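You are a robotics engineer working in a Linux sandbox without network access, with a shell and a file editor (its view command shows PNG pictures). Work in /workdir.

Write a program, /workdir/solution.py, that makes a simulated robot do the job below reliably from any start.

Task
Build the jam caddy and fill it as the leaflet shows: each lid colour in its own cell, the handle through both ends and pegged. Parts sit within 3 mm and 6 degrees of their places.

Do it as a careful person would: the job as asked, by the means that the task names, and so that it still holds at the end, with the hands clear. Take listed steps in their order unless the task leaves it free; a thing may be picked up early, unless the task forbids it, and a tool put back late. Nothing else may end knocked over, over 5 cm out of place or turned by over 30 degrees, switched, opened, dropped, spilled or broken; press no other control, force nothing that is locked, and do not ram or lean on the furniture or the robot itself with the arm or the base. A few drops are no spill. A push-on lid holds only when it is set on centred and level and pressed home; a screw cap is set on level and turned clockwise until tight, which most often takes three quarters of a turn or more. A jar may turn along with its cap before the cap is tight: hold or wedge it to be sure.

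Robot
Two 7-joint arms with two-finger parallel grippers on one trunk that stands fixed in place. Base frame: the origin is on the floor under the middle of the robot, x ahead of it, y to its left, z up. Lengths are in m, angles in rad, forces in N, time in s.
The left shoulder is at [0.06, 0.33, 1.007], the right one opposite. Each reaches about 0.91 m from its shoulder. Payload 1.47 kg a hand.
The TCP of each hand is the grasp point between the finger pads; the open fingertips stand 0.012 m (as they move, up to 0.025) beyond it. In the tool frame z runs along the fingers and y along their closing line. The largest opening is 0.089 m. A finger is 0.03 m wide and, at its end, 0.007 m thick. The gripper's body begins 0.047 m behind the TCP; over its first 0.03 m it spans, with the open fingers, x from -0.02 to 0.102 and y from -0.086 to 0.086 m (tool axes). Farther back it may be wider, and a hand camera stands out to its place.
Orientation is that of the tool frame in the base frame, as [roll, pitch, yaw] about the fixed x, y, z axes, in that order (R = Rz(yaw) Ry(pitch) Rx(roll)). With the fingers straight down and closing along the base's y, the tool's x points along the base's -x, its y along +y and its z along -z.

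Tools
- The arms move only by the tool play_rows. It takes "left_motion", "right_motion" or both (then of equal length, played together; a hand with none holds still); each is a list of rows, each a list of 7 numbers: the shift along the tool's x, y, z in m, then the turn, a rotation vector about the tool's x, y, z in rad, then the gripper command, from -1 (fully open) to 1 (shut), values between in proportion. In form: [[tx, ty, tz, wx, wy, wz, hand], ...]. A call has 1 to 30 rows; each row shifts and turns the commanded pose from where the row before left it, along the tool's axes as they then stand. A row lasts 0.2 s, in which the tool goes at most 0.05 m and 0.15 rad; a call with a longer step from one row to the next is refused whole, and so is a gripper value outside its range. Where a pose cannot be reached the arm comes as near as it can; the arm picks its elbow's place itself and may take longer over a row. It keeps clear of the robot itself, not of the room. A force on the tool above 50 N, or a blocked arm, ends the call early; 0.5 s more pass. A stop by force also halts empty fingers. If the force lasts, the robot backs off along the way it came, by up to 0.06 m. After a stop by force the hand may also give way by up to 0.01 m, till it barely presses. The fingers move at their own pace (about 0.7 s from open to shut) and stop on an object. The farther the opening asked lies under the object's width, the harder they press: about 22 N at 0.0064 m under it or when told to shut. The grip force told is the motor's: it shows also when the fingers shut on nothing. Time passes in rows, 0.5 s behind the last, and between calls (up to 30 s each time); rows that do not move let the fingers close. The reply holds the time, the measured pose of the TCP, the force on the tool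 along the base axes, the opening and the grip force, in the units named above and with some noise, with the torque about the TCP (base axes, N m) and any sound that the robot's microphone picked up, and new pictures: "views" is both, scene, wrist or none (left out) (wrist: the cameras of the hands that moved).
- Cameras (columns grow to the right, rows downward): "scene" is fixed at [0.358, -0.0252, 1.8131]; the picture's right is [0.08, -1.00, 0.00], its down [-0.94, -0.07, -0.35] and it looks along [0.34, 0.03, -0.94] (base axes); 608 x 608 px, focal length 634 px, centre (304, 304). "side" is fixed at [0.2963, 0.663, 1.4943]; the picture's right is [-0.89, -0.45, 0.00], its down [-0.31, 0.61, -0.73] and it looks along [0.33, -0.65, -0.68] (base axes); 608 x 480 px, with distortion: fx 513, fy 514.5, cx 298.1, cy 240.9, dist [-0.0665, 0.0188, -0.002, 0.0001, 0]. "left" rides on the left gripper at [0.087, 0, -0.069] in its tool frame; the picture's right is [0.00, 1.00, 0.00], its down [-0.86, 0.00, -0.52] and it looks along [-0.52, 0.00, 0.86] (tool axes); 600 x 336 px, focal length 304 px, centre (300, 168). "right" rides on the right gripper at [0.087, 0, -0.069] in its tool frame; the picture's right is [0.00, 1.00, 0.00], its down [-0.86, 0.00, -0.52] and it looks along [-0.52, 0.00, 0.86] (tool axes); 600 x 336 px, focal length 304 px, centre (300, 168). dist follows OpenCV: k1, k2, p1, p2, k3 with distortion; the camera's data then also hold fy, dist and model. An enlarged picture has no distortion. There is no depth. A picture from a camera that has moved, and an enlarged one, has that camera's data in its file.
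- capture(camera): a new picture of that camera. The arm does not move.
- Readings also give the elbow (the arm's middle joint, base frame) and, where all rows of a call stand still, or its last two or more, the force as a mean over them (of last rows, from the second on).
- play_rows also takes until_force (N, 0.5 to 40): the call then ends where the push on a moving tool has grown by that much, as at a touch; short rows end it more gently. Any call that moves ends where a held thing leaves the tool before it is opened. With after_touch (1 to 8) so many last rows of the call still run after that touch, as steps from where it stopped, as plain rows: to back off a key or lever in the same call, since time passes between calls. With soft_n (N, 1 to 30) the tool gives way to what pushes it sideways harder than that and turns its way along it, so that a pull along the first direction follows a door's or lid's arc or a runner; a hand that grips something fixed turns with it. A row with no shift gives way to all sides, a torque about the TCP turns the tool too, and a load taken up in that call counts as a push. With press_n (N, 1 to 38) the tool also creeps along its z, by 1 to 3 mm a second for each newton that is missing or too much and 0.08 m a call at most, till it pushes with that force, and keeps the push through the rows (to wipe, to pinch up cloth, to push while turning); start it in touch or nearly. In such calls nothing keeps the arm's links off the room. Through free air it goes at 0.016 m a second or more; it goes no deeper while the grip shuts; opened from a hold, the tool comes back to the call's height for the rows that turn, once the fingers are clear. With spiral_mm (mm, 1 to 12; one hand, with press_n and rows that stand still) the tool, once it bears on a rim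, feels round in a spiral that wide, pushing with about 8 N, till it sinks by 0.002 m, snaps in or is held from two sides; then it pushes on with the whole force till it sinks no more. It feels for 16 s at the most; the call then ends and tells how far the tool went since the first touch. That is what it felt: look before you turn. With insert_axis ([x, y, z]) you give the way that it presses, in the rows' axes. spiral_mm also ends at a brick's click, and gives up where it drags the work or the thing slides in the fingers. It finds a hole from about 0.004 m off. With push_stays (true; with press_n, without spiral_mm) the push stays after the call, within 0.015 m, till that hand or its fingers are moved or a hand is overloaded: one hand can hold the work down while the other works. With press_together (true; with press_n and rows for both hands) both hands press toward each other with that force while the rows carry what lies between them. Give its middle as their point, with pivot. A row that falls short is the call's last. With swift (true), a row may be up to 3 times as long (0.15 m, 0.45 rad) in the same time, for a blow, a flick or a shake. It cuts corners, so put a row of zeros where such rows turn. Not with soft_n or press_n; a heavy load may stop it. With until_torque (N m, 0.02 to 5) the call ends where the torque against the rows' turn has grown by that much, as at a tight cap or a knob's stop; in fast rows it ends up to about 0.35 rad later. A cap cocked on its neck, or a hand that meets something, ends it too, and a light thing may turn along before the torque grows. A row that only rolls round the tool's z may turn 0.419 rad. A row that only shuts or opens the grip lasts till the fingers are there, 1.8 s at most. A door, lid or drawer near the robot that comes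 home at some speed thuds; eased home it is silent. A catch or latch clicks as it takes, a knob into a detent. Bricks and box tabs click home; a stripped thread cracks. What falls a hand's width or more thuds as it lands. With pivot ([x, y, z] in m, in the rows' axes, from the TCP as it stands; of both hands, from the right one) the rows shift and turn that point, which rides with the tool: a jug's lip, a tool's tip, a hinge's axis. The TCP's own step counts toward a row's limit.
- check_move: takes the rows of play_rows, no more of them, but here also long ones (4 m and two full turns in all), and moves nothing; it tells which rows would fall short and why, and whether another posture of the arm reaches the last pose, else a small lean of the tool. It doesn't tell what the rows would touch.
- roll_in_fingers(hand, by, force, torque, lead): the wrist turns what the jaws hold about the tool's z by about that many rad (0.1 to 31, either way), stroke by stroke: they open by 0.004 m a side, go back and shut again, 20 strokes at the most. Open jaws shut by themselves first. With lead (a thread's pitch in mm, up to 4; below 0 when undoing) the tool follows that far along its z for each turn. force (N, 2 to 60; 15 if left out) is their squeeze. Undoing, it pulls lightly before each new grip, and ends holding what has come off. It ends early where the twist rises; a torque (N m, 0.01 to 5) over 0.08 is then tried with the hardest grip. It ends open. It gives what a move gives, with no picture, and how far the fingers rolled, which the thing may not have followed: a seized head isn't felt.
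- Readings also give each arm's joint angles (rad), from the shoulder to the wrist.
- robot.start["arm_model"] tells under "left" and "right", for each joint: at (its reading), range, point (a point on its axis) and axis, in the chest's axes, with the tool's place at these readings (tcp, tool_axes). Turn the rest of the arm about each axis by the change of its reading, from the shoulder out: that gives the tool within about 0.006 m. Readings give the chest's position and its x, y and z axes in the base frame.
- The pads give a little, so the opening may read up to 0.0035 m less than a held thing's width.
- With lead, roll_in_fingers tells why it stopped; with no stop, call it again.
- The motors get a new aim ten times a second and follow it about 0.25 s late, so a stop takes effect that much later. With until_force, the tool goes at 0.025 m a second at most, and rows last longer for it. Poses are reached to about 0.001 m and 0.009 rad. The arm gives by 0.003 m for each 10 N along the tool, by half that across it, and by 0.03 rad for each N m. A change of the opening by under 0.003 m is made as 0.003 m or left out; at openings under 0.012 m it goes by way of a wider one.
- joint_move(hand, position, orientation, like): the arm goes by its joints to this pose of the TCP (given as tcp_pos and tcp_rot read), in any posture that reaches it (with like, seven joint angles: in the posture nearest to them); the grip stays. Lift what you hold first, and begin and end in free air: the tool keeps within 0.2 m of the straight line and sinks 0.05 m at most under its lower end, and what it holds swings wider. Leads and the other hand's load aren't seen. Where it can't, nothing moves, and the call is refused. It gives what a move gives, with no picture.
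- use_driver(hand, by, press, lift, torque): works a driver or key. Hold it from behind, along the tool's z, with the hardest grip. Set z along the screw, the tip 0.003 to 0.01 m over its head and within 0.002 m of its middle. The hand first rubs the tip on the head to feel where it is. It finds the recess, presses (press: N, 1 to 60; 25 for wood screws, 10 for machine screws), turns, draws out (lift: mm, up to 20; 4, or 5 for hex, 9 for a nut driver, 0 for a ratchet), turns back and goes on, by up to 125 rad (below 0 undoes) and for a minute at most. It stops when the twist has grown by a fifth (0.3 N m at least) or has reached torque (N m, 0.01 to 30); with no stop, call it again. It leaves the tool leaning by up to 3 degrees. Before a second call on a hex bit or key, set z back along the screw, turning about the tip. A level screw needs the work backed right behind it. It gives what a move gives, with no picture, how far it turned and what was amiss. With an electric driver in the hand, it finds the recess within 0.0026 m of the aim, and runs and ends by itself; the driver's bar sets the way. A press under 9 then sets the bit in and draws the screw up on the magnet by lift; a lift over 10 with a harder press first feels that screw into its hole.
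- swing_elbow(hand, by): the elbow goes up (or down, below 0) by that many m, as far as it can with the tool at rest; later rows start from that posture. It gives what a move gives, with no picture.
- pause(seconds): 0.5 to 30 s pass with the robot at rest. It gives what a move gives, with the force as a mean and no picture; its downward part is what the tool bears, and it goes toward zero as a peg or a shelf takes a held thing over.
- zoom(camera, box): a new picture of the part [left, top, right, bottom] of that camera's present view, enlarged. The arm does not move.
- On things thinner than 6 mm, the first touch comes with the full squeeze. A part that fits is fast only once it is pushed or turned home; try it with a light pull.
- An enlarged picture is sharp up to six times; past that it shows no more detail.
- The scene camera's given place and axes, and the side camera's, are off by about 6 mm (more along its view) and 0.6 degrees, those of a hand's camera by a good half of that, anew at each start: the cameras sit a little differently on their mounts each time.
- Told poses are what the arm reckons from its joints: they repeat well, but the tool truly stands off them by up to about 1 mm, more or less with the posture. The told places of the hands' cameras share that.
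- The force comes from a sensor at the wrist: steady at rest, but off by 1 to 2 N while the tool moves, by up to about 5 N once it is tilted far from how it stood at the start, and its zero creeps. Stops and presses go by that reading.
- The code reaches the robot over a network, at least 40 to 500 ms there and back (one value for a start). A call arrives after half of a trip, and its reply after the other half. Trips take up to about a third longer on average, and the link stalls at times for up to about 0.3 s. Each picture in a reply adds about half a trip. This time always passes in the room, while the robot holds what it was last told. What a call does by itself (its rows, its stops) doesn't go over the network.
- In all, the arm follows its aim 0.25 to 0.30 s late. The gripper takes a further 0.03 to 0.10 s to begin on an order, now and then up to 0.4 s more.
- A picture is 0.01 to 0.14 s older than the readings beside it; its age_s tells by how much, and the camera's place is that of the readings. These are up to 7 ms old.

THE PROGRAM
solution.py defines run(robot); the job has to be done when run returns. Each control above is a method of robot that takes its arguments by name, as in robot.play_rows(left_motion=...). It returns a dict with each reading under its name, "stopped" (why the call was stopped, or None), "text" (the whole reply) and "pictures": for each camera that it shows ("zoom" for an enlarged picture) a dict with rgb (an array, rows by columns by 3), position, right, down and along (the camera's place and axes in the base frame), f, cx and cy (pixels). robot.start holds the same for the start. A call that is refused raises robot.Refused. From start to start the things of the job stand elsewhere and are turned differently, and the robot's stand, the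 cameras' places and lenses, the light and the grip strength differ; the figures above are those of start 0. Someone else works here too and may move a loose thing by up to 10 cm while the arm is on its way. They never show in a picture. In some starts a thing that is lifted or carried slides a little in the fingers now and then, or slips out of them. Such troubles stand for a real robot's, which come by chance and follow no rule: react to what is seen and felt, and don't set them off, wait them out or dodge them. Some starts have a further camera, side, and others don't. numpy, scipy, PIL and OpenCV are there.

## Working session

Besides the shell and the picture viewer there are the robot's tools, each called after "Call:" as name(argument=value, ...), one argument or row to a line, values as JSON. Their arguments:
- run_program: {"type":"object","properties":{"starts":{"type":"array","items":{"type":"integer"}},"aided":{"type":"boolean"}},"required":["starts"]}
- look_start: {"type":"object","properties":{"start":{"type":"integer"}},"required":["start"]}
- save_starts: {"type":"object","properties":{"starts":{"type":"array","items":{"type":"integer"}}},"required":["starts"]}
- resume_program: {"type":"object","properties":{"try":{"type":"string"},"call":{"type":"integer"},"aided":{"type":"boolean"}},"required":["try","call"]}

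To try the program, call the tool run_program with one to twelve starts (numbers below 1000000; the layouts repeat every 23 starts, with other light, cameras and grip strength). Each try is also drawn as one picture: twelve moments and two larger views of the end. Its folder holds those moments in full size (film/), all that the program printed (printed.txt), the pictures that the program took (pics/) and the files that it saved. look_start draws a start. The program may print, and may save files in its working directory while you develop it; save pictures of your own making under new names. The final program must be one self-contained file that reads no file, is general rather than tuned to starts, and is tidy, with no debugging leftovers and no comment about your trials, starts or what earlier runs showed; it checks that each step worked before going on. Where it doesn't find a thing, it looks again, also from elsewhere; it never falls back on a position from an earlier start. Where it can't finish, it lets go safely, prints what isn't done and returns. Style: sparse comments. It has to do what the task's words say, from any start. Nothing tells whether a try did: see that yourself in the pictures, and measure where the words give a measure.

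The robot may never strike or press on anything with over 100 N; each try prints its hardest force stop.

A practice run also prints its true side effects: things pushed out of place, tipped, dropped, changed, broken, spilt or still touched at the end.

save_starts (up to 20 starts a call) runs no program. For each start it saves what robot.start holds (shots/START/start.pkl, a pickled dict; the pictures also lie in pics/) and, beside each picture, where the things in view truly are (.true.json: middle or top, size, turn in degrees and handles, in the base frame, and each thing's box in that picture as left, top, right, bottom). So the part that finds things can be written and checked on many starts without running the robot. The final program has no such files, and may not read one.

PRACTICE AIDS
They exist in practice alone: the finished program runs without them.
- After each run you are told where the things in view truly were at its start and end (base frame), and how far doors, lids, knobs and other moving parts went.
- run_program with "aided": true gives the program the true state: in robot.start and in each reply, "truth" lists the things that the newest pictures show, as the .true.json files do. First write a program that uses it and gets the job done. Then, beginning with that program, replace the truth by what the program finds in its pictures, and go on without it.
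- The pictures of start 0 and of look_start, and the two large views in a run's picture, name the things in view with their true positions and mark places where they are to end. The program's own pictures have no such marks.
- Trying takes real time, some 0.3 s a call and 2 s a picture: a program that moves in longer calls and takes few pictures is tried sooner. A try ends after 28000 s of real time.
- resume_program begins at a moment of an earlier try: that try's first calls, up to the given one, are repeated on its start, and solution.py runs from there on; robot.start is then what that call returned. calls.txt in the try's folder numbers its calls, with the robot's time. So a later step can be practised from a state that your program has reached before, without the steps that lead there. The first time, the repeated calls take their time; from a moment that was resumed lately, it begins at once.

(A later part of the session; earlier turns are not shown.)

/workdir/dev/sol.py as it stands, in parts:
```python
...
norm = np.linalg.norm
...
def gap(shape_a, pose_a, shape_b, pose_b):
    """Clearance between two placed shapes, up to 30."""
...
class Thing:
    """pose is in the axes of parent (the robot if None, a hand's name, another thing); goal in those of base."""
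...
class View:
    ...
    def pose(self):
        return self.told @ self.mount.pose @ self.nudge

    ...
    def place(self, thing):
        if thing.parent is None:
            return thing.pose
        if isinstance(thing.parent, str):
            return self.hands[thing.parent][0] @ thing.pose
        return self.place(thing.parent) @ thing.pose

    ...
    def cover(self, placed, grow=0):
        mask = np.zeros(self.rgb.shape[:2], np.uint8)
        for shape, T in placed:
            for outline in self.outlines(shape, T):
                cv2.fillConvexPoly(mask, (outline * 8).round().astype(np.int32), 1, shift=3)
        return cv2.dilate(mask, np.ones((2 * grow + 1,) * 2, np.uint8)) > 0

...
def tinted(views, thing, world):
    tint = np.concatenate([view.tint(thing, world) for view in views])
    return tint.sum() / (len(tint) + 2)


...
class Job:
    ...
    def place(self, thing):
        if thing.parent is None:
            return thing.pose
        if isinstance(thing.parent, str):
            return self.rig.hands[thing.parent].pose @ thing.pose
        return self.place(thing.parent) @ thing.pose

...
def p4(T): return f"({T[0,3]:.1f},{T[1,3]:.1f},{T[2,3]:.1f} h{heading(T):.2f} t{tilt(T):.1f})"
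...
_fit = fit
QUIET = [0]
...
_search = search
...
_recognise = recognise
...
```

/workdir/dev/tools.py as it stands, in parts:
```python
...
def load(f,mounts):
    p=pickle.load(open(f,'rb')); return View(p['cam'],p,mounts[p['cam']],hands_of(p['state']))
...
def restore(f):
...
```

Call:
run_program(
  starts=[2007,311,312,313,314,315,316,317,318,319,320,321],
  aided=true,
)

```text
start 2007: the program ran to its end; ended at 1164 s after 752 calls; force stops 0; side effects: none; picture: runs/053_start2007/film.png
truly, at the start (base frame, m): caddy frame middle [0.742, 0.017, 0.795], turned -89.0 degrees; side slat middle [0.589, 0.316, 0.748], turned -89.0 degrees; side slat middle [0.644, 0.316, 0.748], turned -89.0 degrees; long divider middle [0.702, 0.317, 0.748], turned -89.0 degrees; short divider middle [0.76, 0.387, 0.748], turned -89.0 degrees; short divider middle [0.762, 0.242, 0.748], turned -89.0 degrees; strawberry jam jar middle [0.685, -0.278, 0.76], turned -114.0 degrees; apricot jam jar middle [0.601, -0.364, 0.76], turned -97.0 degrees; plum jam jar middle [0.684, -0.193, 0.76], turned -80.0 degrees; gooseberry jam jar middle [0.6, -0.279, 0.76], turned -113.0 degrees; blueberry jam jar middle [0.686, -0.363, 0.76], turned -96.0 degrees; lemon jam jar middle [0.599, -0.194, 0.76], turned -79.0 degrees; handle bar middle [0.765, -0.273, 0.749], turned -89.0 degrees; peg middle [0.595, 0.176, 0.752], turned -89.0 degrees; peg middle [0.665, 0.176, 0.752], turned -89.0 degrees
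truly, at the end (base frame, m): caddy frame middle [0.611, 0.02, 0.795], turned -90.0 degrees; side slat middle [0.67, 0.02, 0.756], turned -90.0 degrees; side slat middle [0.552, 0.019, 0.756], turned -90.0 degrees; long divider middle [0.611, 0.02, 0.756], turned -90.0 degrees; short divider middle [0.611, -0.007, 0.756], turned -179.0 degrees; short divider middle [0.611, 0.048, 0.756], turned 1.0 degrees; strawberry jam jar middle [0.581, 0.076, 0.768], turned -115.0 degrees; apricot jam jar middle [0.581, 0.02, 0.768], turned -63.0 degrees; plum jam jar middle [0.581, -0.035, 0.768], turned -80.0 degrees; gooseberry jam jar middle [0.641, 0.077, 0.768], turned -100.0 degrees; blueberry jam jar middle [0.643, 0.02, 0.768], turned 57.0 degrees; lemon jam jar middle [0.643, -0.035, 0.768], turned -74.0 degrees; handle bar middle [0.611, 0.021, 0.838], turned -90.0 degrees; peg middle [0.611, 0.122, 0.844], turned -103.0 degrees; peg middle [0.612, -0.082, 0.844], turned -168.0 degrees; cream work board middle [0.802, 0.018, 0.738], turned -89.0 degrees
Trying again: the slat has slipped from the fingers.
Trying again: the slat has slipped from the fingers.
Trying again: the yellow jar has slipped from the fingers.
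Trying again: the handle has slipped from the fingers.
The caddy is built and filled.

start 311: the program ran to its end; ended at 1699 s after 1004 calls; force stops 0; side effects: none; picture: runs/053_start311/film.png
truly, at the start (base frame, m): caddy frame middle [0.734, -0.024, 0.795], turned -91.0 degrees; side slat middle [0.591, 0.279, 0.748], turned -91.0 degrees; side slat middle [0.646, 0.278, 0.748], turned -91.0 degrees; long divider middle [0.704, 0.277, 0.748], turned -91.0 degrees; short divider middle [0.764, 0.345, 0.748], turned -91.0 degrees; short divider middle [0.761, 0.2, 0.748], turned -91.0 degrees; strawberry jam jar middle [0.668, -0.318, 0.76], turned -116.0 degrees; apricot jam jar middle [0.581, -0.401, 0.76], turned -99.0 degrees; plum jam jar middle [0.67, -0.233, 0.76], turned -82.0 degrees; gooseberry jam jar middle [0.583, -0.316, 0.76], turned -115.0 degrees; blueberry jam jar middle [0.666, -0.403, 0.76], turned -98.0 degrees; lemon jam jar middle [0.585, -0.231, 0.76], turned -81.0 degrees; handle bar middle [0.748, -0.314, 0.749], turned -91.0 degrees; peg middle [0.593, 0.139, 0.752], turned -91.0 degrees; peg middle [0.663, 0.138, 0.752], turned -91.0 degrees
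truly, at the end (base frame, m): caddy frame middle [0.621, -0.02, 0.795], turned -90.0 degrees; side slat middle [0.68, -0.02, 0.756], turned -90.0 degrees; side slat middle [0.561, -0.02, 0.756], turned -90.0 degrees; long divider middle [0.621, -0.02, 0.756], turned 90.0 degrees; short divider middle [0.621, 0.007, 0.756], turned 180.0 degrees; short divider middle [0.621, -0.048, 0.756], turned 0.0 degrees; strawberry jam jar middle [0.59, 0.035, 0.768], turned -117.0 degrees; apricot jam jar middle [0.59, -0.02, 0.768], turned -70.0 degrees; plum jam jar middle [0.589, -0.075, 0.768], turned -170.0 degrees; gooseberry jam jar middle [0.65, 0.036, 0.768], turned -101.0 degrees; blueberry jam jar middle [0.651, -0.02, 0.768], turned 27.0 degrees; lemon jam jar middle [0.652, -0.075, 0.768], turned -80.0 degrees; handle bar middle [0.621, -0.019, 0.838], turned -90.0 degrees; peg middle [0.621, 0.082, 0.844], turned -104.0 degrees; peg middle [0.621, -0.121, 0.844], turned -108.0 degrees; cream work board middle [0.794, -0.025, 0.738], turned -91.0 degrees
Trying again: the long divider has slipped from the fingers.
Trying again: the purple jar has slipped from the fingers.
Trying again: the blue jar has slipped from the fingers.
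Trying again: the peg has slipped from the fingers.
The caddy is built and filled.

start 312: the program ran to its end; ended at 5065 s after 2961 calls; force stops 0; side effects: jc apricot on the floor; picture: runs/053_start312/film.png
truly, at the start (base frame, m): caddy frame middle [0.741, -0.035, 0.795], turned -89.0 degrees; side slat middle [0.585, 0.262, 0.748], turned -89.0 degrees; side slat middle [0.64, 0.263, 0.748], turned -89.0 degrees; long divider middle [0.698, 0.264, 0.748], turned -89.0 degrees; short divider middle [0.756, 0.335, 0.748], turned -89.0 degrees; short divider middle [0.759, 0.19, 0.748], turned -89.0 degrees; strawberry jam jar middle [0.687, -0.331, 0.76], turned -114.0 degrees; apricot jam jar middle [0.604, -0.418, 0.76], turned -97.0 degrees; plum jam jar middle [0.686, -0.246, 0.76], turned -80.0 degrees; gooseberry jam jar middle [0.602, -0.333, 0.76], turned -113.0 degrees; blueberry jam jar middle [0.689, -0.416, 0.76], turned -96.0 degrees; lemon jam jar middle [0.601, -0.248, 0.76], turned -79.0 degrees; handle bar middle [0.767, -0.325, 0.749], turned -89.0 degrees; peg middle [0.593, 0.122, 0.752], turned -89.0 degrees; peg middle [0.663, 0.123, 0.752], turned -89.0 degrees
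truly, at the end (base frame, m): caddy frame middle [0.621, -0.039, 0.795], turned -91.0 degrees; side slat middle [0.681, -0.039, 0.756], turned -91.0 degrees; side slat middle [0.562, -0.038, 0.756], turned -91.0 degrees; long divider middle [0.621, -0.039, 0.756], turned -91.0 degrees; short divider middle [0.621, -0.066, 0.756], turned 3.0 degrees; short divider middle [0.622, -0.011, 0.756], turned 4.0 degrees; strawberry jam jar middle [0.591, 0.017, 0.768], turned -112.0 degrees; apricot jam jar middle [0.32, -0.263, 0.027], turned 129.0 degrees; plum jam jar middle [0.591, -0.096, 0.768], turned -85.0 degrees; gooseberry jam jar middle [0.654, 0.017, 0.768], turned -96.0 degrees; blueberry jam jar middle [0.652, -0.039, 0.768], turned -86.0 degrees; lemon jam jar middle [0.652, -0.094, 0.768], turned -36.0 degrees; handle bar middle [0.621, -0.039, 0.838], turned 90.0 degrees; peg middle [0.622, 0.063, 0.844], turned -100.0 degrees; peg middle [0.62, -0.141, 0.844], turned -103.0 degrees; cream work board middle [0.801, -0.034, 0.738], turned -89.0 degrees
Trying again: the slat has slipped from the fingers.
Trying again: the long divider has slipped from the fingers.
Trying again: the short divider has slipped from the fingers.
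Trying again: the orange jar has slipped from the fingers.
Trying again: the orange jar is not to be found.
Trying again: the orange jar is not to be found.
GAVEUP orange jar the orange jar is not to be found
Trying again: the yellow jar has slipped from the fingers.
Trying again: the yellow jar is not to be found.
Trying again: the yellow jar is not to be found.
GAVEUP yellow jar the yellow jar is not to be found
Trying again: the blue jar does not go in.
Trying again: the blue jar does not go in.
Trying again: the blue jar does not sit in its place.
Trying again: the orange jar is not to be found.
Trying again: the orange jar is not to be found.
Trying again: the orange jar is not to be found.
GAVEUP orange jar the orange jar is not to be found
Trying again: the yellow jar is not to be found.
Trying again: the yellow jar is not to be found.
Trying again: the yellow jar is not to be found.
GAVEUP yellow jar the yellow jar is not to be found
Trying again: the blue jar does not sit in its place.
Trying again: the orange jar is not to be found.
Trying again: the orange jar is not to be found.
Trying again: the orange jar is not to be found.
GAVEUP orange jar the orange jar is not to be found
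Trying again: the orange jar is not to be found.
Trying again: the orange jar is not to be found.
Trying again: the orange jar is not to be found.
GAVEUP orange jar the orange jar is not to be found
Trying again: the handle has slipped from the fingers.
Trying again: the peg has slipped from the fingers.
The caddy is built and filled.

start 313: the program ran to its end; ended at 1159 s after 510 calls; force stops 0; side effects: none; picture: runs/053_start313/film.png
truly, at the start (base frame, m): caddy frame middle [0.738, -0.065, 0.795], turned -87.0 degrees; side slat middle [0.572, 0.227, 0.748], turned -87.0 degrees; side slat middle [0.627, 0.23, 0.748], turned -87.0 degrees; long divider middle [0.685, 0.233, 0.748], turned -87.0 degrees; short divider middle [0.74, 0.306, 0.748], turned -87.0 degrees; short divider middle [0.748, 0.161, 0.748], turned -87.0 degrees; strawberry jam jar middle [0.695, -0.362, 0.76], turned -112.0 degrees; apricot jam jar middle [0.615, -0.452, 0.76], turned -95.0 degrees; plum jam jar middle [0.69, -0.278, 0.76], turned -78.0 degrees; gooseberry jam jar middle [0.61, -0.367, 0.76], turned -111.0 degrees; blueberry jam jar middle [0.699, -0.447, 0.76], turned -94.0 degrees; lemon jam jar middle [0.605, -0.282, 0.76], turned -77.0 degrees; handle bar middle [0.774, -0.353, 0.749], turned -87.0 degrees; peg middle [0.585, 0.087, 0.752], turned -87.0 degrees; peg middle [0.654, 0.091, 0.752], turned -87.0 degrees
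truly, at the end (base frame, m): caddy frame middle [0.617, -0.071, 0.795], turned -90.0 degrees; side slat middle [0.572, 0.227, 0.748], turned -87.0 degrees; side slat middle [0.627, 0.23, 0.748], turned -87.0 degrees; long divider middle [0.685, 0.233, 0.748], turned -87.0 degrees; short divider middle [0.74, 0.306, 0.748], turned -87.0 degrees; short divider middle [0.748, 0.161, 0.748], turned -87.0 degrees; strawberry jam jar middle [0.695, -0.362, 0.76], turned -112.0 degrees; apricot jam jar middle [0.615, -0.452, 0.76], turned -95.0 degrees; plum jam jar middle [0.69, -0.278, 0.76], turned -78.0 degrees; gooseberry jam jar middle [0.61, -0.367, 0.76], turned -111.0 degrees; blueberry jam jar middle [0.699, -0.447, 0.76], turned -94.0 degrees; lemon jam jar middle [0.605, -0.282, 0.76], turned -77.0 degrees; handle bar middle [0.774, -0.353, 0.749], turned -87.0 degrees; peg middle [0.585, 0.087, 0.752], turned -87.0 degrees; peg middle [0.654, 0.091, 0.752], turned -87.0 degrees; cream work board middle [0.798, -0.061, 0.738], turned -87.0 degrees
Trying again: the long divider is not to be found.
Trying again: the long divider is not to be found.
Trying again: the long divider is not to be found.
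Not done, because the long divider is not to be found. Still to be set in: every part.

start 314: the program ran to its end; ended at 1702 s after 1019 calls; force stops 0; side effects: none; picture: runs/053_start314/film.png
truly, at the start (base frame, m): caddy frame middle [0.734, 0.021, 0.795], turned -91.0 degrees; side slat middle [0.589, 0.323, 0.748], turned -91.0 degrees; side slat middle [0.644, 0.322, 0.748], turned -91.0 degrees; long divider middle [0.702, 0.321, 0.748], turned -91.0 degrees; short divider middle [0.762, 0.39, 0.748], turned -91.0 degrees; short divider middle [0.76, 0.245, 0.748], turned -91.0 degrees; strawberry jam jar middle [0.669, -0.273, 0.76], turned -116.0 degrees; apricot jam jar middle [0.582, -0.357, 0.76], turned -99.0 degrees; plum jam jar middle [0.67, -0.188, 0.76], turned -82.0 degrees; gooseberry jam jar middle [0.584, -0.272, 0.76], turned -115.0 degrees; blueberry jam jar middle [0.667, -0.358, 0.76], turned -98.0 degrees; lemon jam jar middle [0.585, -0.187, 0.76], turned -81.0 degrees; handle bar middle [0.749, -0.27, 0.749], turned -91.0 degrees; peg middle [0.591, 0.183, 0.752], turned -91.0 degrees; peg middle [0.661, 0.182, 0.752], turned -91.0 degrees
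truly, at the end (base frame, m): caddy frame middle [0.611, 0.029, 0.795], turned -91.0 degrees; side slat middle [0.67, 0.029, 0.756], turned -90.0 degrees; side slat middle [0.552, 0.03, 0.756], turned -90.0 degrees; long divider middle [0.611, 0.03, 0.756], turned -91.0 degrees; short divider middle [0.612, 0.058, 0.756], turned 178.0 degrees; short divider middle [0.611, 0.001, 0.756], turned -1.0 degrees; strawberry jam jar middle [0.581, 0.085, 0.768], turned -114.0 degrees; apricot jam jar middle [0.581, 0.029, 0.768], turned 131.0 degrees; plum jam jar middle [0.581, -0.028, 0.768], turned -84.0 degrees; gooseberry jam jar middle [0.643, 0.085, 0.768], turned -100.0 degrees; blueberry jam jar middle [0.642, 0.03, 0.768], turned -54.0 degrees; lemon jam jar middle [0.641, -0.026, 0.768], turned -79.0 degrees; handle bar middle [0.611, 0.029, 0.838], turned -90.0 degrees; peg middle [0.612, 0.131, 0.844], turned -29.0 degrees; peg middle [0.611, -0.073, 0.844], turned 180.0 degrees; cream work board middle [0.794, 0.02, 0.738], turned -91.0 degrees
Trying again: the slat has slipped from the fingers.
Trying again: the orange jar has slipped from the fingers.
Trying again: the orange jar does not pass to the other hand.
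Trying again: the orange jar does not pass to the other hand.
GAVEUP orange jar the orange jar does not pass to the other hand
Trying again: the yellow jar has slipped from the fingers.
Trying again: the peg has slipped from the fingers.
The caddy is built and filled.

start 315: the program ran to its end; ended at 1729 s after 942 calls; force stops 0; side effects: none; picture: runs/053_start315/film.png
truly, at the start (base frame, m): caddy frame middle [0.726, 0.056, 0.795], turned -89.0 degrees; side slat middle [0.571, 0.353, 0.748], turned -89.0 degrees; side slat middle [0.626, 0.354, 0.748], turned -89.0 degrees; long divider middle [0.684, 0.355, 0.748], turned -89.0 degrees; short divider middle [0.742, 0.426, 0.748], turned -89.0 degrees; short divider middle [0.744, 0.281, 0.748], turned -89.0 degrees; strawberry jam jar middle [0.671, -0.24, 0.76], turned -114.0 degrees; apricot jam jar middle [0.587, -0.327, 0.76], turned -97.0 degrees; plum jam jar middle [0.67, -0.155, 0.76], turned -80.0 degrees; gooseberry jam jar middle [0.586, -0.242, 0.76], turned -113.0 degrees; blueberry jam jar middle [0.672, -0.325, 0.76], turned -96.0 degrees; lemon jam jar middle [0.585, -0.157, 0.76], turned -79.0 degrees; handle bar middle [0.751, -0.234, 0.749], turned -89.0 degrees; peg middle [0.578, 0.213, 0.752], turned -89.0 degrees; peg middle [0.648, 0.214, 0.752], turned -89.0 degrees; cream work board middle [0.786, 0.057, 0.738], turned -89.0 degrees
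truly, at the end (base frame, m): caddy frame middle [0.607, 0.058, 0.795], turned -90.0 degrees; side slat middle [0.666, 0.057, 0.756], turned -90.0 degrees; side slat middle [0.548, 0.058, 0.756], turned -90.0 degrees; long divider middle [0.607, 0.057, 0.756], turned -90.0 degrees; short divider middle [0.607, 0.03, 0.756], turned 177.0 degrees; short divider middle [0.607, 0.086, 0.756], turned 0.0 degrees; strawberry jam jar middle [0.577, 0.114, 0.768], turned -115.0 degrees; apricot jam jar middle [0.577, 0.057, 0.768], turned -69.0 degrees; plum jam jar middle [0.576, 0.001, 0.768], turned 126.0 degrees; gooseberry jam jar middle [0.638, 0.113, 0.768], turned -101.0 degrees; blueberry jam jar middle [0.638, 0.056, 0.768], turned 22.0 degrees; lemon jam jar middle [0.638, 0.002, 0.768], turned -79.0 degrees; handle bar middle [0.607, 0.058, 0.838], turned -90.0 degrees; peg middle [0.607, 0.16, 0.844], turned -105.0 degrees; peg middle [0.606, -0.044, 0.844], turned -6.0 degrees; cream work board middle [0.786, 0.057, 0.738], turned -89.0 degrees
Trying again: the slat has slipped from the fingers.
Trying again: the purple jar has slipped from the fingers.
Trying again: the blue jar has slipped from the fingers.
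Trying again: the peg has slipped from the fingers.
The caddy is built and filled.

start 316: the program ran to its end; ended at 2694 s after 1473 calls; force stops 0; side effects: jc apricot broken; spilled 49 ml or g; something was spilt; picture: runs/053_start316/film.png
truly, at the start (base frame, m): caddy frame middle [0.713, -0.066, 0.795], turned -91.0 degrees; side slat middle [0.567, 0.237, 0.748], turned -91.0 degrees; side slat middle [0.622, 0.236, 0.748], turned -91.0 degrees; long divider middle [0.68, 0.235, 0.748], turned -91.0 degrees; short divider middle [0.74, 0.304, 0.748], turned -91.0 degrees; short divider middle [0.738, 0.159, 0.748], turned -91.0 degrees; strawberry jam jar middle [0.648, -0.36, 0.76], turned -116.0 degrees; apricot jam jar middle [0.562, -0.443, 0.76], turned -99.0 degrees; plum jam jar middle [0.649, -0.275, 0.76], turned -82.0 degrees; gooseberry jam jar middle [0.563, -0.358, 0.76], turned -115.0 degrees; blueberry jam jar middle [0.647, -0.445, 0.76], turned -98.0 degrees; lemon jam jar middle [0.564, -0.273, 0.76], turned -81.0 degrees; handle bar middle [0.728, -0.356, 0.749], turned -91.0 degrees; peg middle [0.57, 0.097, 0.752], turned -91.0 degrees; peg middle [0.64, 0.095, 0.752], turned -91.0 degrees
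truly, at the end (base frame, m): caddy frame middle [0.597, -0.062, 0.795], turned -90.0 degrees; side slat middle [0.656, -0.062, 0.756], turned -90.0 degrees; side slat middle [0.538, -0.063, 0.756], turned -90.0 degrees; long divider middle [0.597, -0.062, 0.756], turned 90.0 degrees; short divider middle [0.597, -0.035, 0.756], turned 0.0 degrees; short divider middle [0.598, -0.09, 0.756], turned 0.0 degrees; strawberry jam jar middle [0.567, -0.006, 0.768], turned -119.0 degrees; apricot jam jar middle [-1.588, -3.215, -60.022], turned -171.0 degrees; plum jam jar middle [0.567, -0.117, 0.768], turned -83.0 degrees; gooseberry jam jar middle [0.629, -0.006, 0.768], turned -70.0 degrees; blueberry jam jar middle [0.628, -0.062, 0.768], turned -79.0 degrees; lemon jam jar middle [0.629, -0.117, 0.768], turned -81.0 degrees; handle bar middle [0.597, -0.062, 0.838], turned 90.0 degrees; peg middle [0.597, 0.039, 0.844], turned -89.0 degrees; peg middle [0.554, -0.047, 0.759], turned 63.0 degrees; cream work board middle [0.773, -0.067, 0.738], turned -91.0 degrees
Trying again: the long divider has slipped from the fingers.
Trying again: the orange jar has slipped from the fingers.
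Trying again: the orange jar is not to be found.
Trying again: the orange jar is not to be found.
GAVEUP orange jar the orange jar is not to be found
Trying again: the blue jar has slipped from the fingers.
Trying again: the blue jar is not to be found.
Trying again: the orange jar is not to be found.
Trying again: the orange jar is not to be found.
Trying again: the orange jar is not to be found.
GAVEUP orange jar the orange jar is not to be found
Trying again: the peg has slipped from the fingers.
Trying again: there is no way to take the peg.
Trying again: there is no way to take the peg.
GAVEUP peg there is no way to take the peg
Trying again: there is no way to take the peg.
Trying again: there is no way to take the peg.
Trying again: there is no way to take the peg.
GAVEUP peg there is no way to take the peg
The caddy is built and filled.

start 317: the program ran to its end; ended at 1413 s after 853 calls; force stops 0; side effects: none; picture: runs/053_start317/film.png
truly, at the start (base frame, m): caddy frame middle [0.739, 0.028, 0.795], turned -92.0 degrees; side slat middle [0.597, 0.332, 0.748], turned -92.0 degrees; side slat middle [0.652, 0.331, 0.748], turned -92.0 degrees; long divider middle [0.71, 0.329, 0.748], turned -92.0 degrees; short divider middle [0.771, 0.398, 0.748], turned -92.0 degrees; short divider middle [0.767, 0.253, 0.748], turned -92.0 degrees; strawberry jam jar middle [0.671, -0.265, 0.76], turned -117.0 degrees; apricot jam jar middle [0.583, -0.347, 0.76], turned -100.0 degrees; plum jam jar middle [0.673, -0.18, 0.76], turned -83.0 degrees; gooseberry jam jar middle [0.586, -0.262, 0.76], turned -116.0 degrees; blueberry jam jar middle [0.668, -0.35, 0.76], turned -99.0 degrees; lemon jam jar middle [0.588, -0.178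, 0.76], turned -82.0 degrees; handle bar middle [0.751, -0.262, 0.749], turned -92.0 degrees; peg middle [0.598, 0.192, 0.752], turned -92.0 degrees; peg middle [0.668, 0.19, 0.752], turned -92.0 degrees
truly, at the end (base frame, m): caddy frame middle [0.617, 0.024, 0.795], turned -89.0 degrees; side slat middle [0.676, 0.025, 0.756], turned -89.0 degrees; side slat middle [0.558, 0.023, 0.756], turned -89.0 degrees; long divider middle [0.617, 0.025, 0.756], turned -89.0 degrees; short divider middle [0.617, 0.052, 0.756], turned -178.0 degrees; short divider middle [0.617, -0.003, 0.756], turned -3.0 degrees; strawberry jam jar middle [0.585, 0.079, 0.768], turned 179.0 degrees; apricot jam jar middle [0.588, 0.025, 0.768], turned 9.0 degrees; plum jam jar middle [0.588, -0.031, 0.768], turned -84.0 degrees; gooseberry jam jar middle [0.648, 0.08, 0.768], turned -98.0 degrees; blueberry jam jar middle [0.648, 0.024, 0.768], turned 57.0 degrees; lemon jam jar middle [0.649, -0.031, 0.768], turned -78.0 degrees; handle bar middle [0.617, 0.024, 0.838], turned -89.0 degrees; peg middle [0.616, 0.126, 0.844], turned 56.0 degrees; peg middle [0.619, -0.078, 0.844], turned -165.0 degrees; cream work board middle [0.799, 0.027, 0.738], turned -92.0 degrees
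Trying again: the slat has slipped from the fingers.
Trying again: the purple jar has slipped from the fingers.
Trying again: the red jar has slipped from the fingers.
Trying again: the peg has slipped from the fingers.
The caddy is built and filled.

start 318: the program ran to its end; ended at 1701 s after 866 calls; force stops 0; side effects: none; picture: runs/053_start318/film.png
truly, at the start (base frame, m): caddy frame middle [0.74, 0.039, 0.795], turned -91.0 degrees; side slat middle [0.595, 0.341, 0.748], turned -91.0 degrees; side slat middle [0.65, 0.34, 0.748], turned -91.0 degrees; long divider middle [0.708, 0.339, 0.748], turned -91.0 degrees; short divider middle [0.768, 0.408, 0.748], turned -91.0 degrees; short divider middle [0.766, 0.263, 0.748], turned -91.0 degrees; strawberry jam jar middle [0.675, -0.255, 0.76], turned -116.0 degrees; apricot jam jar middle [0.589, -0.339, 0.76], turned -99.0 degrees; plum jam jar middle [0.677, -0.17, 0.76], turned -82.0 degrees; gooseberry jam jar middle [0.59, -0.254, 0.76], turned -115.0 degrees; blueberry jam jar middle [0.674, -0.34, 0.76], turned -98.0 degrees; lemon jam jar middle [0.592, -0.169, 0.76], turned -81.0 degrees; handle bar middle [0.755, -0.252, 0.749], turned -91.0 degrees; peg middle [0.598, 0.201, 0.752], turned -91.0 degrees; peg middle [0.668, 0.2, 0.752], turned -91.0 degrees; scrap tin middle [0.715, 0.71, 0.734], turned -90.0 degrees
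truly, at the end (base frame, m): caddy frame middle [0.622, 0.042, 0.795], turned -90.0 degrees; side slat middle [0.682, 0.042, 0.756], turned -90.0 degrees; side slat middle [0.564, 0.041, 0.756], turned -90.0 degrees; long divider middle [0.622, 0.041, 0.756], turned -90.0 degrees; short divider middle [0.622, 0.07, 0.756], turned -179.0 degrees; short divider middle [0.623, 0.014, 0.756], turned 0.0 degrees; strawberry jam jar middle [0.592, 0.097, 0.768], turned -114.0 degrees; apricot jam jar middle [0.592, 0.042, 0.768], turned 11.0 degrees; plum jam jar middle [0.593, -0.013, 0.768], turned -82.0 degrees; gooseberry jam jar middle [0.652, 0.096, 0.768], turned 98.0 degrees; blueberry jam jar middle [0.653, 0.042, 0.768], turned 51.0 degrees; lemon jam jar middle [0.655, -0.013, 0.768], turned -78.0 degrees; handle bar middle [0.623, 0.042, 0.838], turned -89.0 degrees; peg middle [0.622, 0.143, 0.844], turned -104.0 degrees; peg middle [0.624, -0.06, 0.844], turned -179.0 degrees; cream work board middle [0.801, 0.038, 0.738], turned -91.0 degrees
Trying again: the short divider has slipped from the fingers.
Trying again: the yellow jar has slipped from the fingers.
Trying again: the green jar has slipped from the fingers.
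Trying again: the handle has slipped from the fingers.
The caddy is built and filled.

start 319: the program ran to its end; ended at 2118 s after 1098 calls; force stops 0; side effects: none; picture: runs/053_start319/film.png
truly, at the start (base frame, m): caddy frame middle [0.738, -0.014, 0.795], turned -91.0 degrees; side slat middle [0.595, 0.289, 0.748], turned -91.0 degrees; side slat middle [0.65, 0.288, 0.748], turned -91.0 degrees; long divider middle [0.708, 0.286, 0.748], turned -91.0 degrees; short divider middle [0.768, 0.355, 0.748], turned -91.0 degrees; short divider middle [0.765, 0.21, 0.748], turned -91.0 degrees; strawberry jam jar middle [0.671, -0.308, 0.76], turned -116.0 degrees; apricot jam jar middle [0.584, -0.391, 0.76], turned -99.0 degrees; plum jam jar middle [0.673, -0.223, 0.76], turned -82.0 degrees; gooseberry jam jar middle [0.586, -0.306, 0.76], turned -115.0 degrees; blueberry jam jar middle [0.669, -0.393, 0.76], turned -98.0 degrees; lemon jam jar middle [0.588, -0.221, 0.76], turned -81.0 degrees; handle bar middle [0.751, -0.305, 0.749], turned -91.0 degrees; peg middle [0.596, 0.149, 0.752], turned -91.0 degrees; peg middle [0.666, 0.147, 0.752], turned -91.0 degrees
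truly, at the end (base frame, m): caddy frame middle [0.61, -0.012, 0.795], turned -90.0 degrees; side slat middle [0.67, -0.012, 0.756], turned -90.0 degrees; side slat middle [0.551, -0.012, 0.756], turned -90.0 degrees; long divider middle [0.61, -0.012, 0.756], turned -90.0 degrees; short divider middle [0.61, 0.016, 0.756], turned -179.0 degrees; short divider middle [0.611, -0.04, 0.756], turned 2.0 degrees; strawberry jam jar middle [0.581, 0.044, 0.768], turned -116.0 degrees; apricot jam jar middle [0.58, -0.012, 0.768], turned -66.0 degrees; plum jam jar middle [0.58, -0.07, 0.768], turned -83.0 degrees; gooseberry jam jar middle [0.641, 0.043, 0.768], turned 180.0 degrees; blueberry jam jar middle [0.641, -0.011, 0.768], turned -95.0 degrees; lemon jam jar middle [0.64, -0.067, 0.768], turned -71.0 degrees; handle bar middle [0.61, -0.013, 0.838], turned -90.0 degrees; peg middle [0.61, 0.089, 0.844], turned -104.0 degrees; peg middle [0.611, -0.115, 0.844], turned 131.0 degrees; cream work board middle [0.798, -0.016, 0.738], turned -91.0 degrees
Trying again: the short divider has slipped from the fingers.
Trying again: the yellow jar has slipped from the fingers.
Trying again: the yellow jar is not to be found.
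Trying again: the yellow jar is not to be found.
GAVEUP yellow jar the yellow jar is not to be found
Trying again: the blue jar does not go in.
Trying again: the blue jar does not go in.
Trying again: the blue jar does not go in.
Trying again: the green jar has slipped from the fingers.
Trying again: the peg has slipped from the fingers.
The caddy is built and filled.

start 320: the program ran to its end; ended at 1438 s after 946 calls; force stops 0; side effects: none; picture: runs/053_start320/film.png
truly, at the start (base frame, m): caddy frame middle [0.716, -0.099, 0.795], turned -88.0 degrees; side slat middle [0.557, 0.196, 0.748], turned -88.0 degrees; side slat middle [0.612, 0.198, 0.748], turned -88.0 degrees; long divider middle [0.67, 0.2, 0.748], turned -88.0 degrees; short divider middle [0.727, 0.272, 0.748], turned -88.0 degrees; short divider middle [0.731, 0.127, 0.748], turned -88.0 degrees; strawberry jam jar middle [0.666, -0.395, 0.76], turned -113.0 degrees; apricot jam jar middle [0.584, -0.483, 0.76], turned -96.0 degrees; plum jam jar middle [0.663, -0.31, 0.76], turned -79.0 degrees; gooseberry jam jar middle [0.581, -0.398, 0.76], turned -112.0 degrees; blueberry jam jar middle [0.669, -0.48, 0.76], turned -95.0 degrees; lemon jam jar middle [0.578, -0.313, 0.76], turned -78.0 degrees; handle bar middle [0.746, -0.388, 0.749], turned -88.0 degrees; peg middle [0.566, 0.057, 0.752], turned -88.0 degrees; peg middle [0.636, 0.059, 0.752], turned -88.0 degrees; scrap tin middle [0.715, 0.71, 0.734], turned -90.0 degrees
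truly, at the end (base frame, m): caddy frame middle [0.588, -0.11, 0.795], turned -89.0 degrees; side slat middle [0.648, -0.109, 0.756], turned -89.0 degrees; side slat middle [0.53, -0.111, 0.756], turned -89.0 degrees; long divider middle [0.589, -0.11, 0.756], turned -89.0 degrees; short divider middle [0.589, -0.139, 0.756], turned 1.0 degrees; short divider middle [0.588, -0.083, 0.756], turned 0.0 degrees; strawberry jam jar middle [0.558, -0.054, 0.768], turned -110.0 degrees; apricot jam jar middle [0.558, -0.109, 0.768], turned -149.0 degrees; plum jam jar middle [0.559, -0.166, 0.768], turned -83.0 degrees; gooseberry jam jar middle [0.618, -0.053, 0.768], turned -84.0 degrees; blueberry jam jar middle [0.621, -0.11, 0.768], turned 71.0 degrees; lemon jam jar middle [0.62, -0.164, 0.768], turned -98.0 degrees; handle bar middle [0.589, -0.109, 0.838], turned 91.0 degrees; peg middle [0.587, -0.007, 0.844], turned -89.0 degrees; peg middle [0.59, -0.211, 0.844], turned -104.0 degrees; cream work board middle [0.776, -0.097, 0.738], turned -88.0 degrees
Trying again: the slat has slipped from the fingers.
Trying again: the purple jar has slipped from the fingers.
Trying again: the orange jar has slipped from the fingers.
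Trying again: the handle has slipped from the fingers.
Trying again: the handle has slipped from the fingers.
The caddy is built and filled.

start 321: the program ran to its end; ended at 1695 s after 863 calls; force stops 0; side effects: none; picture: runs/053_start321/film.png
truly, at the start (base frame, m): caddy frame middle [0.748, -0.055, 0.795], turned -92.0 degrees; side slat middle [0.607, 0.249, 0.748], turned -92.0 degrees; side slat middle [0.662, 0.247, 0.748], turned -92.0 degrees; long divider middle [0.72, 0.246, 0.748], turned -92.0 degrees; short divider middle [0.781, 0.314, 0.748], turned -92.0 degrees; short divider middle [0.777, 0.169, 0.748], turned -92.0 degrees; strawberry jam jar middle [0.678, -0.348, 0.76], turned -117.0 degrees; apricot jam jar middle [0.591, -0.431, 0.76], turned -100.0 degrees; plum jam jar middle [0.681, -0.263, 0.76], turned -83.0 degrees; gooseberry jam jar middle [0.593, -0.346, 0.76], turned -116.0 degrees; blueberry jam jar middle [0.676, -0.433, 0.76], turned -99.0 degrees; lemon jam jar middle [0.596, -0.261, 0.76], turned -82.0 degrees; handle bar middle [0.758, -0.346, 0.749], turned -92.0 degrees; peg middle [0.608, 0.109, 0.752], turned -92.0 degrees; peg middle [0.678, 0.107, 0.752], turned -92.0 degrees
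truly, at the end (base frame, m): caddy frame middle [0.625, -0.05, 0.795], turned -90.0 degrees; side slat middle [0.684, -0.051, 0.756], turned -90.0 degrees; side slat middle [0.566, -0.05, 0.756], turned -90.0 degrees; long divider middle [0.625, -0.05, 0.756], turned -91.0 degrees; short divider middle [0.626, -0.022, 0.756], turned -1.0 degrees; short divider middle [0.625, -0.078, 0.756], turned 0.0 degrees; strawberry jam jar middle [0.595, 0.006, 0.768], turned -115.0 degrees; apricot jam jar middle [0.594, -0.05, 0.768], turned -70.0 degrees; plum jam jar middle [0.594, -0.106, 0.768], turned -84.0 degrees; gooseberry jam jar middle [0.657, 0.005, 0.768], turned -96.0 degrees; blueberry jam jar middle [0.656, -0.049, 0.768], turned 54.0 degrees; lemon jam jar middle [0.654, -0.105, 0.768], turned -82.0 degrees; handle bar middle [0.625, -0.05, 0.838], turned 90.0 degrees; peg middle [0.627, 0.052, 0.844], turned -102.0 degrees; peg middle [0.624, -0.152, 0.844], turned -106.0 degrees; cream work board middle [0.808, -0.057, 0.738], turned -92.0 degrees
Trying again: the long divider has slipped from the fingers.
Trying again: the short divider has slipped from the fingers.
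Trying again: the purple jar has slipped from the fingers.
Trying again: the yellow jar has slipped from the fingers.
Trying again: the handle has slipped from the fingers.
The caddy is built and filled.
```

```bash
cd /workdir && cp keep/solution_051.py solution.py && mv dev/drops.json dev/drops.053.json
grep -v '^  #' runs/053_start313/log.txt | grep -E "divider|TROUBLE|slat" | cut -c1-170 | head -50; ls runs/053_start313/*.pkl | grep -v fit | tr '\n' ' ' | sed 's#runs/053_start313/##g'
```

```text
 sight26 slat r15 True 0.91 0.87 (574.0,227.3,731.0 h3.32 t0.0) moved 1.4
 sight26 slat r15 True 0.94 0.87 (629.0,230.3,731.0 h3.17 t0.0) moved 2.7
 sight26 short divider r15 True 0.87 0.83 (749.0,161.9,731.0 h3.08 t0.0) moved 0.2
 sight26 short divider r15 True 0.58 0.63 (743.9,260.1,731.0 h2.65 t0.0) moved 14.3
 sight26 short divider r15 True 0.71 0.59 (742.2,294.8,731.0 h2.93 t0.0) moved 6.8
 sight26 short divider r15 True 0.92 0.70 (690.6,202.8,731.0 h2.98 t0.0) moved 7.1
 sight26 long divider r15 True 0.95 0.51 (686.5,232.9,731.0 h3.14 t0.0) moved 1.7
 sight26 long divider r15 True 0.74 0.53 (685.8,245.1,731.0 h3.13 t0.0) moved 30.6
 sight26 long divider r15 False 0.55 0.40 (747.2,213.8,731.0 h3.06 t0.0) moved 0.0
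 sight26 long divider r15 False 0.48 0.33 (741.7,337.6,731.0 h3.06 t0.0) moved 0.0
 sight26 long divider r15 False 0.54 0.41 (745.2,273.8,731.0 h3.06 t0.0) moved 0.0
 sight26 long divider r15 False 0.48 0.33 (681.7,309.6,731.0 h3.06 t0.0) moved 0.0
 sight26 long divider r15 False 0.36 0.29 (679.7,345.6,731.0 h3.06 t0.0) moved 0.0
locate long divider [call 73, 288s]
 carve33 long divider scene 670px -> False middle [685. 232. 749.] h4 t4
 carve37 long divider scene 617px -> False middle [748. 253. 751.] h4 t177
 carve47 long divider right 444px -> False middle [ 588. -158.  768.] h91 t18
TROUBLE the long divider is not to be found
 sight75 slat r15 True 0.85 0.95 (572.9,227.4,731.0 h2.85 t0.0) moved 2.6
 sight75 slat r15 True 0.93 0.89 (629.2,230.4,731.0 h3.04 t0.0) moved 2.0
 sight75 short divider r15 True 0.94 0.84 (749.3,160.0,731.0 h2.97 t0.0) moved 1.1
 sight75 short divider r15 True 0.61 0.63 (743.8,262.3,731.0 h2.34 t0.0) moved 17.6
 sight75 short divider r15 True 0.91 0.71 (690.8,202.6,731.0 h2.89 t0.0) moved 1.1
 sight75 long divider r15 True 0.96 0.51 (686.7,232.7,731.0 h3.06 t0.0) moved 1.1
 sight75 long divider r15 True 0.57 0.38 (742.8,220.3,731.0 h2.58 t0.0) moved 7.7
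 sight75 long divider r15 False 0.45 0.37 (742.6,332.8,731.0 h2.94 t0.0) moved 0.0
 sight75 long divider r15 False 0.54 0.45 (745.8,273.0,731.0 h2.94 t0.0) moved 0.0
 sight75 long divider r15 True 0.75 0.52 (686.0,240.0,731.0 h2.90 t0.0) moved 34.9
locate long divider [call 208, 749s]
 carve82 long divider scene 689px -> False middle [686. 233. 748.] h4 t180
 carve86 long divider scene 518px -> False middle [737. 286. 812.] h-1 t122
 carve96 long divider right 547px -> False middle [ 583. -153.  768.] h-85 t29
TROUBLE the long divider is not to be found
 sight118 slat r15 True 0.88 0.87 (573.7,227.1,731.0 h3.31 t0.0) moved 2.2
 sight118 slat r15 True 0.93 0.89 (628.8,230.5,731.0 h3.18 t0.0) moved 0.9
 sight118 short divider r15 True 0.92 0.84 (749.1,160.5,731.0 h3.11 t0.0) moved 1.1
 sight118 short divider r15 True 0.91 0.69 (690.5,202.9,731.0 h3.02 t0.0) moved 7.3
 sight118 long divider r15 True 0.93 0.52 (685.9,233.0,731.0 h3.01 t0.0) moved 1.2
 sight118 long divider r15 True 0.56 0.36 (742.5,220.8,731.0 h2.73 t0.0) moved 7.8
 sight118 long divider r15 False 0.48 0.36 (742.2,337.6,731.0 h3.12 t0.0) moved 0.0
 sight118 long divider r15 True 0.55 0.45 (739.8,276.3,731.0 h2.95 t0.0) moved 5.0
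 sight118 long divider r15 False 0.36 0.35 (682.2,291.6,731.0 h3.12 t0.0) moved 0.0
locate long divider [call 321, 1155s]
 carve125 long divider scene 698px -> False middle [688. 232. 751.] h3 t175
 carve129 long divider scene 505px -> False middle [738. 282. 776.] h2 t160
 carve139 long divider right 657px -> False middle [ 579. -155.  764.] h-86 t27
TROUBLE the long divider is not to be found
 sight161 slat r15 True 0.87 0.94 (570.9,226.6,731.0 h3.34 t0.0) moved 1.4
 sight161 slat r15 True 0.94 0.88 (627.2,230.2,731.0 h3.59 t0.0) moved 1.1
 sight161 short divider r15 True 0.87 0.85 (747.8,161.1,731.0 h3.50 t0.0) moved 1.3
carve033.pkl carve037.pkl carve047.pkl carve082.pkl carve086.pkl carve096.pkl carve125.pkl carve129.pkl carve139.pkl carve168.pkl carve172.pkl carve182.pkl end.pkl register006.pkl register007.pkl register011.pkl register015.pkl register055.pkl register056.pkl register060.pkl register064.pkl register104.pkl register105.pkl register106.pkl register110.pkl register147.pkl register148.pkl register149.pkl register153.pkl search_frame.pkl search_handle.pkl sight008.pkl sight009.pkl sight010.pkl sight021.pkl sight022.pkl sight023.pkl sight057.pkl sight058.pkl sight059.pkl sight070.pkl sight071.pkl sight072.pkl 
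```

```bash
cd /workdir && for n in 312 319; do echo == $n; grep -E 'TROUBLE|GAVEUP|carve|found|DROP|truth' runs/053_start$n/log.txt | grep -A9 -m1 "DROP yellow" | cut -c1-190; done; echo == 314; grep -E 'TROUBLE|GAVEUP|carve|found|DROP|truth|PICK' runs/053_start314/log.txt | grep -A14 -m1 "DROP orange" | cut -c1-190; grep -h "DROP orange" runs/053_start31[26]/log.txt
```

```text
== 312
DROP yellow jar (654.1,-84.0,883.9 h148.27 t0.4)
TROUBLE the yellow jar has slipped from the fingers
  truth [([0.654, -0.077, 0.791], -38.0, 49, [0.747, 0.834])]
 carve248 yellow jar scene 2415px -> False middle [655. -76. 791.] h-6 t47
TROUBLE the yellow jar is not to be found
  truth [([0.654, -0.077, 0.791], -38.0, 49, [0.747, 0.834])]
 carve267 yellow jar scene 2411px -> False middle [655. -77. 793.] h-3 t54
TROUBLE the yellow jar is not to be found
  truth [([0.654, -0.077, 0.791], -38.0, 49, [0.747, 0.834])]
 carve286 yellow jar scene 2415px -> False middle [655. -77. 791.] h8 t47
== 319
DROP yellow jar (643.3,-68.3,802.5 h150.67 t0.5)
TROUBLE the yellow jar has slipped from the fingers
  truth [([0.641, -0.063, 0.768], -74.0, 0, [0.739, 0.797])]
 carve143 yellow jar scene 1587px -> False middle [642. -63. 770.] h-4 t0
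TROUBLE the yellow jar is not to be found
  truth [([0.641, -0.063, 0.768], -74.0, 0, [0.739, 0.797])]
 carve162 yellow jar scene 1582px -> False middle [642. -62. 770.] h-175 t0
TROUBLE the yellow jar is not to be found
  truth [([0.641, -0.063, 0.768], -74.0, 0, [0.739, 0.797])]
 carve181 yellow jar scene 1578px -> False middle [642. -62. 770.] h5 t0
== 314
DROP orange jar (581.4,-193.0,884.3 h133.19 t0.1)
TROUBLE the orange jar has slipped from the fingers
  truth [([0.587, -0.105, 0.754], -176.0, 90, [0.728, 0.78])]
 carve122 orange jar scene 1244px -> True middle [585. -94. 756.] h-74 t94
   found  orange jar (587.0,-122.5,757.7 h-73.97 t93.9)
PICK2 orange jar ok plain w46/46 est [585. -94. 756.] h-74 t94 true [0.586, -0.105, 0.754] -176.0 90 tool (586.4,-105.4,769.0 h-86.48 t171.6)
TROUBLE the orange jar does not pass to the other hand
TROUBLE the orange jar does not pass to the other hand
TROUBLE the orange jar does not pass to the other hand
GAVEUP orange jar the orange jar does not pass to the other hand
DROP yellow jar (641.2,-25.7,802.3 h149.58 t0.1)
TROUBLE the yellow jar has slipped from the fingers
  truth [([0.641, -0.026, 0.768], -79.0, 0, [0.739, 0.797])]
 carve166 yellow jar scene 1790px -> True middle [641. -26. 769.] h-4 t0
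   found  yellow jar (640.6,-25.4,739.7 h-3.91 t0.3)
DROP orange jar (600.7,-265.4,884.3 h123.81 t0.2)
DROP orange jar (565.4,-214.2,884.5 h138.09 t0.3)
```

```bash
cd /workdir; ls runs/*/search_handle.pkl | wc -l; cat > dev/t112.py <<'E'
from tools import *
import sol,glob,random; sol.QUIET[0]=9; sol.log=lambda *a:None
from multiprocessing import Pool
cv2.setNumThreads(1)
def one(f):
    V,U,W,_,_=restore(f); d=pickle.load(open(f,'rb'))
    T=d.get('start') or []; T=T.get('things',T) if isinstance(T,dict) else T
    true=[(t['name'],np.array(t['centre'][:2])*1000) for t in T if 'divider' in t['name'] and t.get('centre')]
    if len(true)<3: return None
    W=W[:2]; s=f.split('/')[-2]
    for k,c in (('slat','paint'),)*2+(('long divider','pine'),)+(('short divider','pine'),)*2:
        t=Thing(k,W[1].pose,c); ok=sol._search(V,t,W)
        if ok: W.append(t)
        if 'div' in k:
            e=min(norm(t.pose[:2,3]-p) for n,p in true if k in n)
            s+=f' {k[0]}{int(ok)}:{e:.0f}'+('!!' if e>10 or not ok else '')
    return s
if __name__=='__main__':
    fs=sorted(glob.glob('/workdir/runs/*/search_handle.pkl'))[::-1]
    with Pool(2) as P:
        for s in P.imap(one,fs[:int(sys.argv[1])]):
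            if s: print(s,flush=True)
E
cd dev && (timeout 280 python3 t112.py 200 > /tmp/t112.out 2>&1 &) ; sleep 1; cat > t113.py <<'E'
from tools import *
import sol; sol.QUIET[0]=9; sol.log=lambda *a:None
for f in ('053_start319/carve143','053_start312/carve248'):
    f=f'/workdir/runs/{f}.pkl'; V,U,W,_,_=restore(f); d=pickle.load(open(f,'rb')); t=U[0]; W=[w for w in W if w is not t]
    ok=sol._recognise(V,t,W,d['pixels']); px=d['pixels']
    print(ok,sol.p4(t.pose),'share',sol._fit(V,[t],W,{},(0.6,))[t],'tint',tinted(V,t,W),'expl',V[-1].cover([(t.shape,t.pose)],4)[px[:,1],px[:,0]].mean())
    print([(o.name,round(gap(t.shape,t.pose,o.shape,V[0].place(o)),1)) for o in W if gap(t.shape,t.pose,o.shape,V[0].place(o))<3])
E
python3 t113.py; cd ..; grep -n -A32 -m1 "PICK2 orange" runs/053_start314/log.txt | cut -c1-150 | tail -1; awk '/PICK2 orange/{f=1} f&&/hand_over|TROUBLE|settle|w[0-9]+\.[0-9] .*(4|grip)/{print}' runs/053_start314/log.txt | grep -v '^  #' | head -12 | cut -c1-160; grep -B7 -m1 "does not pass" runs/053_start314/log.txt | cut -c1-170
```

```text
147
False (641.7,-62.5,740.6 h-4.17 t0.4) share (np.float64(0.8259187620889749), np.float64(517.0)) tint 0.87273544 expl 1.0
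[('frame', np.float64(1.2)), ('slat', np.float64(1.7)), ('short divider', np.float64(-3.6)), ('long divider', np.float64(1.7))]
False (653.3,-53.3,776.0 h-11.48 t54.2) share (np.float64(0.5163754384215578), np.float64(687.4648232278141)) tint 0.9124399 expl 1.0
[('frame', np.float64(0.4)), ('slat', np.float64(2.0)), ('short divider', np.float64(-5.1)), ('long divider', np.float64(2.4))]
500-  #399 play_ r (610.7,-86.0,941.7 h-90.17 t133.9) w45.6 F[ 0.47  0.87 -1.05] sp161 j7 -1.9 ey-308 10  
hand_over right orange jar [call 370, 1092s]
 settle orange jar 0.58 0.75 d[-0.5  -3.61 -2.51 -3.04  0.37 -0.07]
TROUBLE the orange jar does not pass to the other hand
hand_over right orange jar [call 407, 1236s]
 settle orange jar 0.56 0.79 d[-0.27 -1.38 -1.1  -1.53  0.04 -0.34]
TROUBLE the orange jar does not pass to the other hand
hand_over right orange jar [call 440, 1350s]
 settle orange jar 0.60 0.65 d[ 0.11  1.06  1.21  1.09  0.42 -0.13]
TROUBLE the orange jar does not pass to the other hand
    hand = self.hand_over(hand, thing, *meeting)
  File "solution.py", line 1663, in hand_over
 settle red jar 0.83 0.88 d[ 0.27 -0.43  2.41  0.17  0.08  0.  ]
  #388 play_ l (611.0,120.0,1029.3 h-90.24 t134.2) w60.7 F[ 1.4  0.7 -1.5] sp138 j7 1.3 ey305   
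  #389 play_ r (610.9,4.0,942.3 h-90.25 t133.9) w45.6 F[ 0.4  0.7 -0.9] sp143 j7 -1.8 ey-281 8  
 settle orange jar 0.58 0.75 d[-0.5  -3.61 -2.51 -3.04  0.37 -0.07]
  #393 play_ l (611.3,83.7,998.4 h-89.86 t137.1) w60.7 F[ 1.3  0.8 -1.4] sp144 j7 1.3 ey292   
  #394 play_ l (611.4,52.5,965.6 h-89.86 t137.1) w60.7 F[ 1.9  0.8 -1.4] sp148 j7 1.3 ey281 4  
  #395 play_ l (611.6,54.1,966.5 h-90.01 t137.0) w0.0 F[ 0.53  2.17 -0.1 ] sp147 j7 1.3 ey281   
  #396 play_ l (611.3,53.2,965.8 h-89.78 t137.0) w60.7 F[ 1.44  1.84 -0.91] sp149 j7 1.3 ey281   
TROUBLE the orange jar does not pass to the other hand
```

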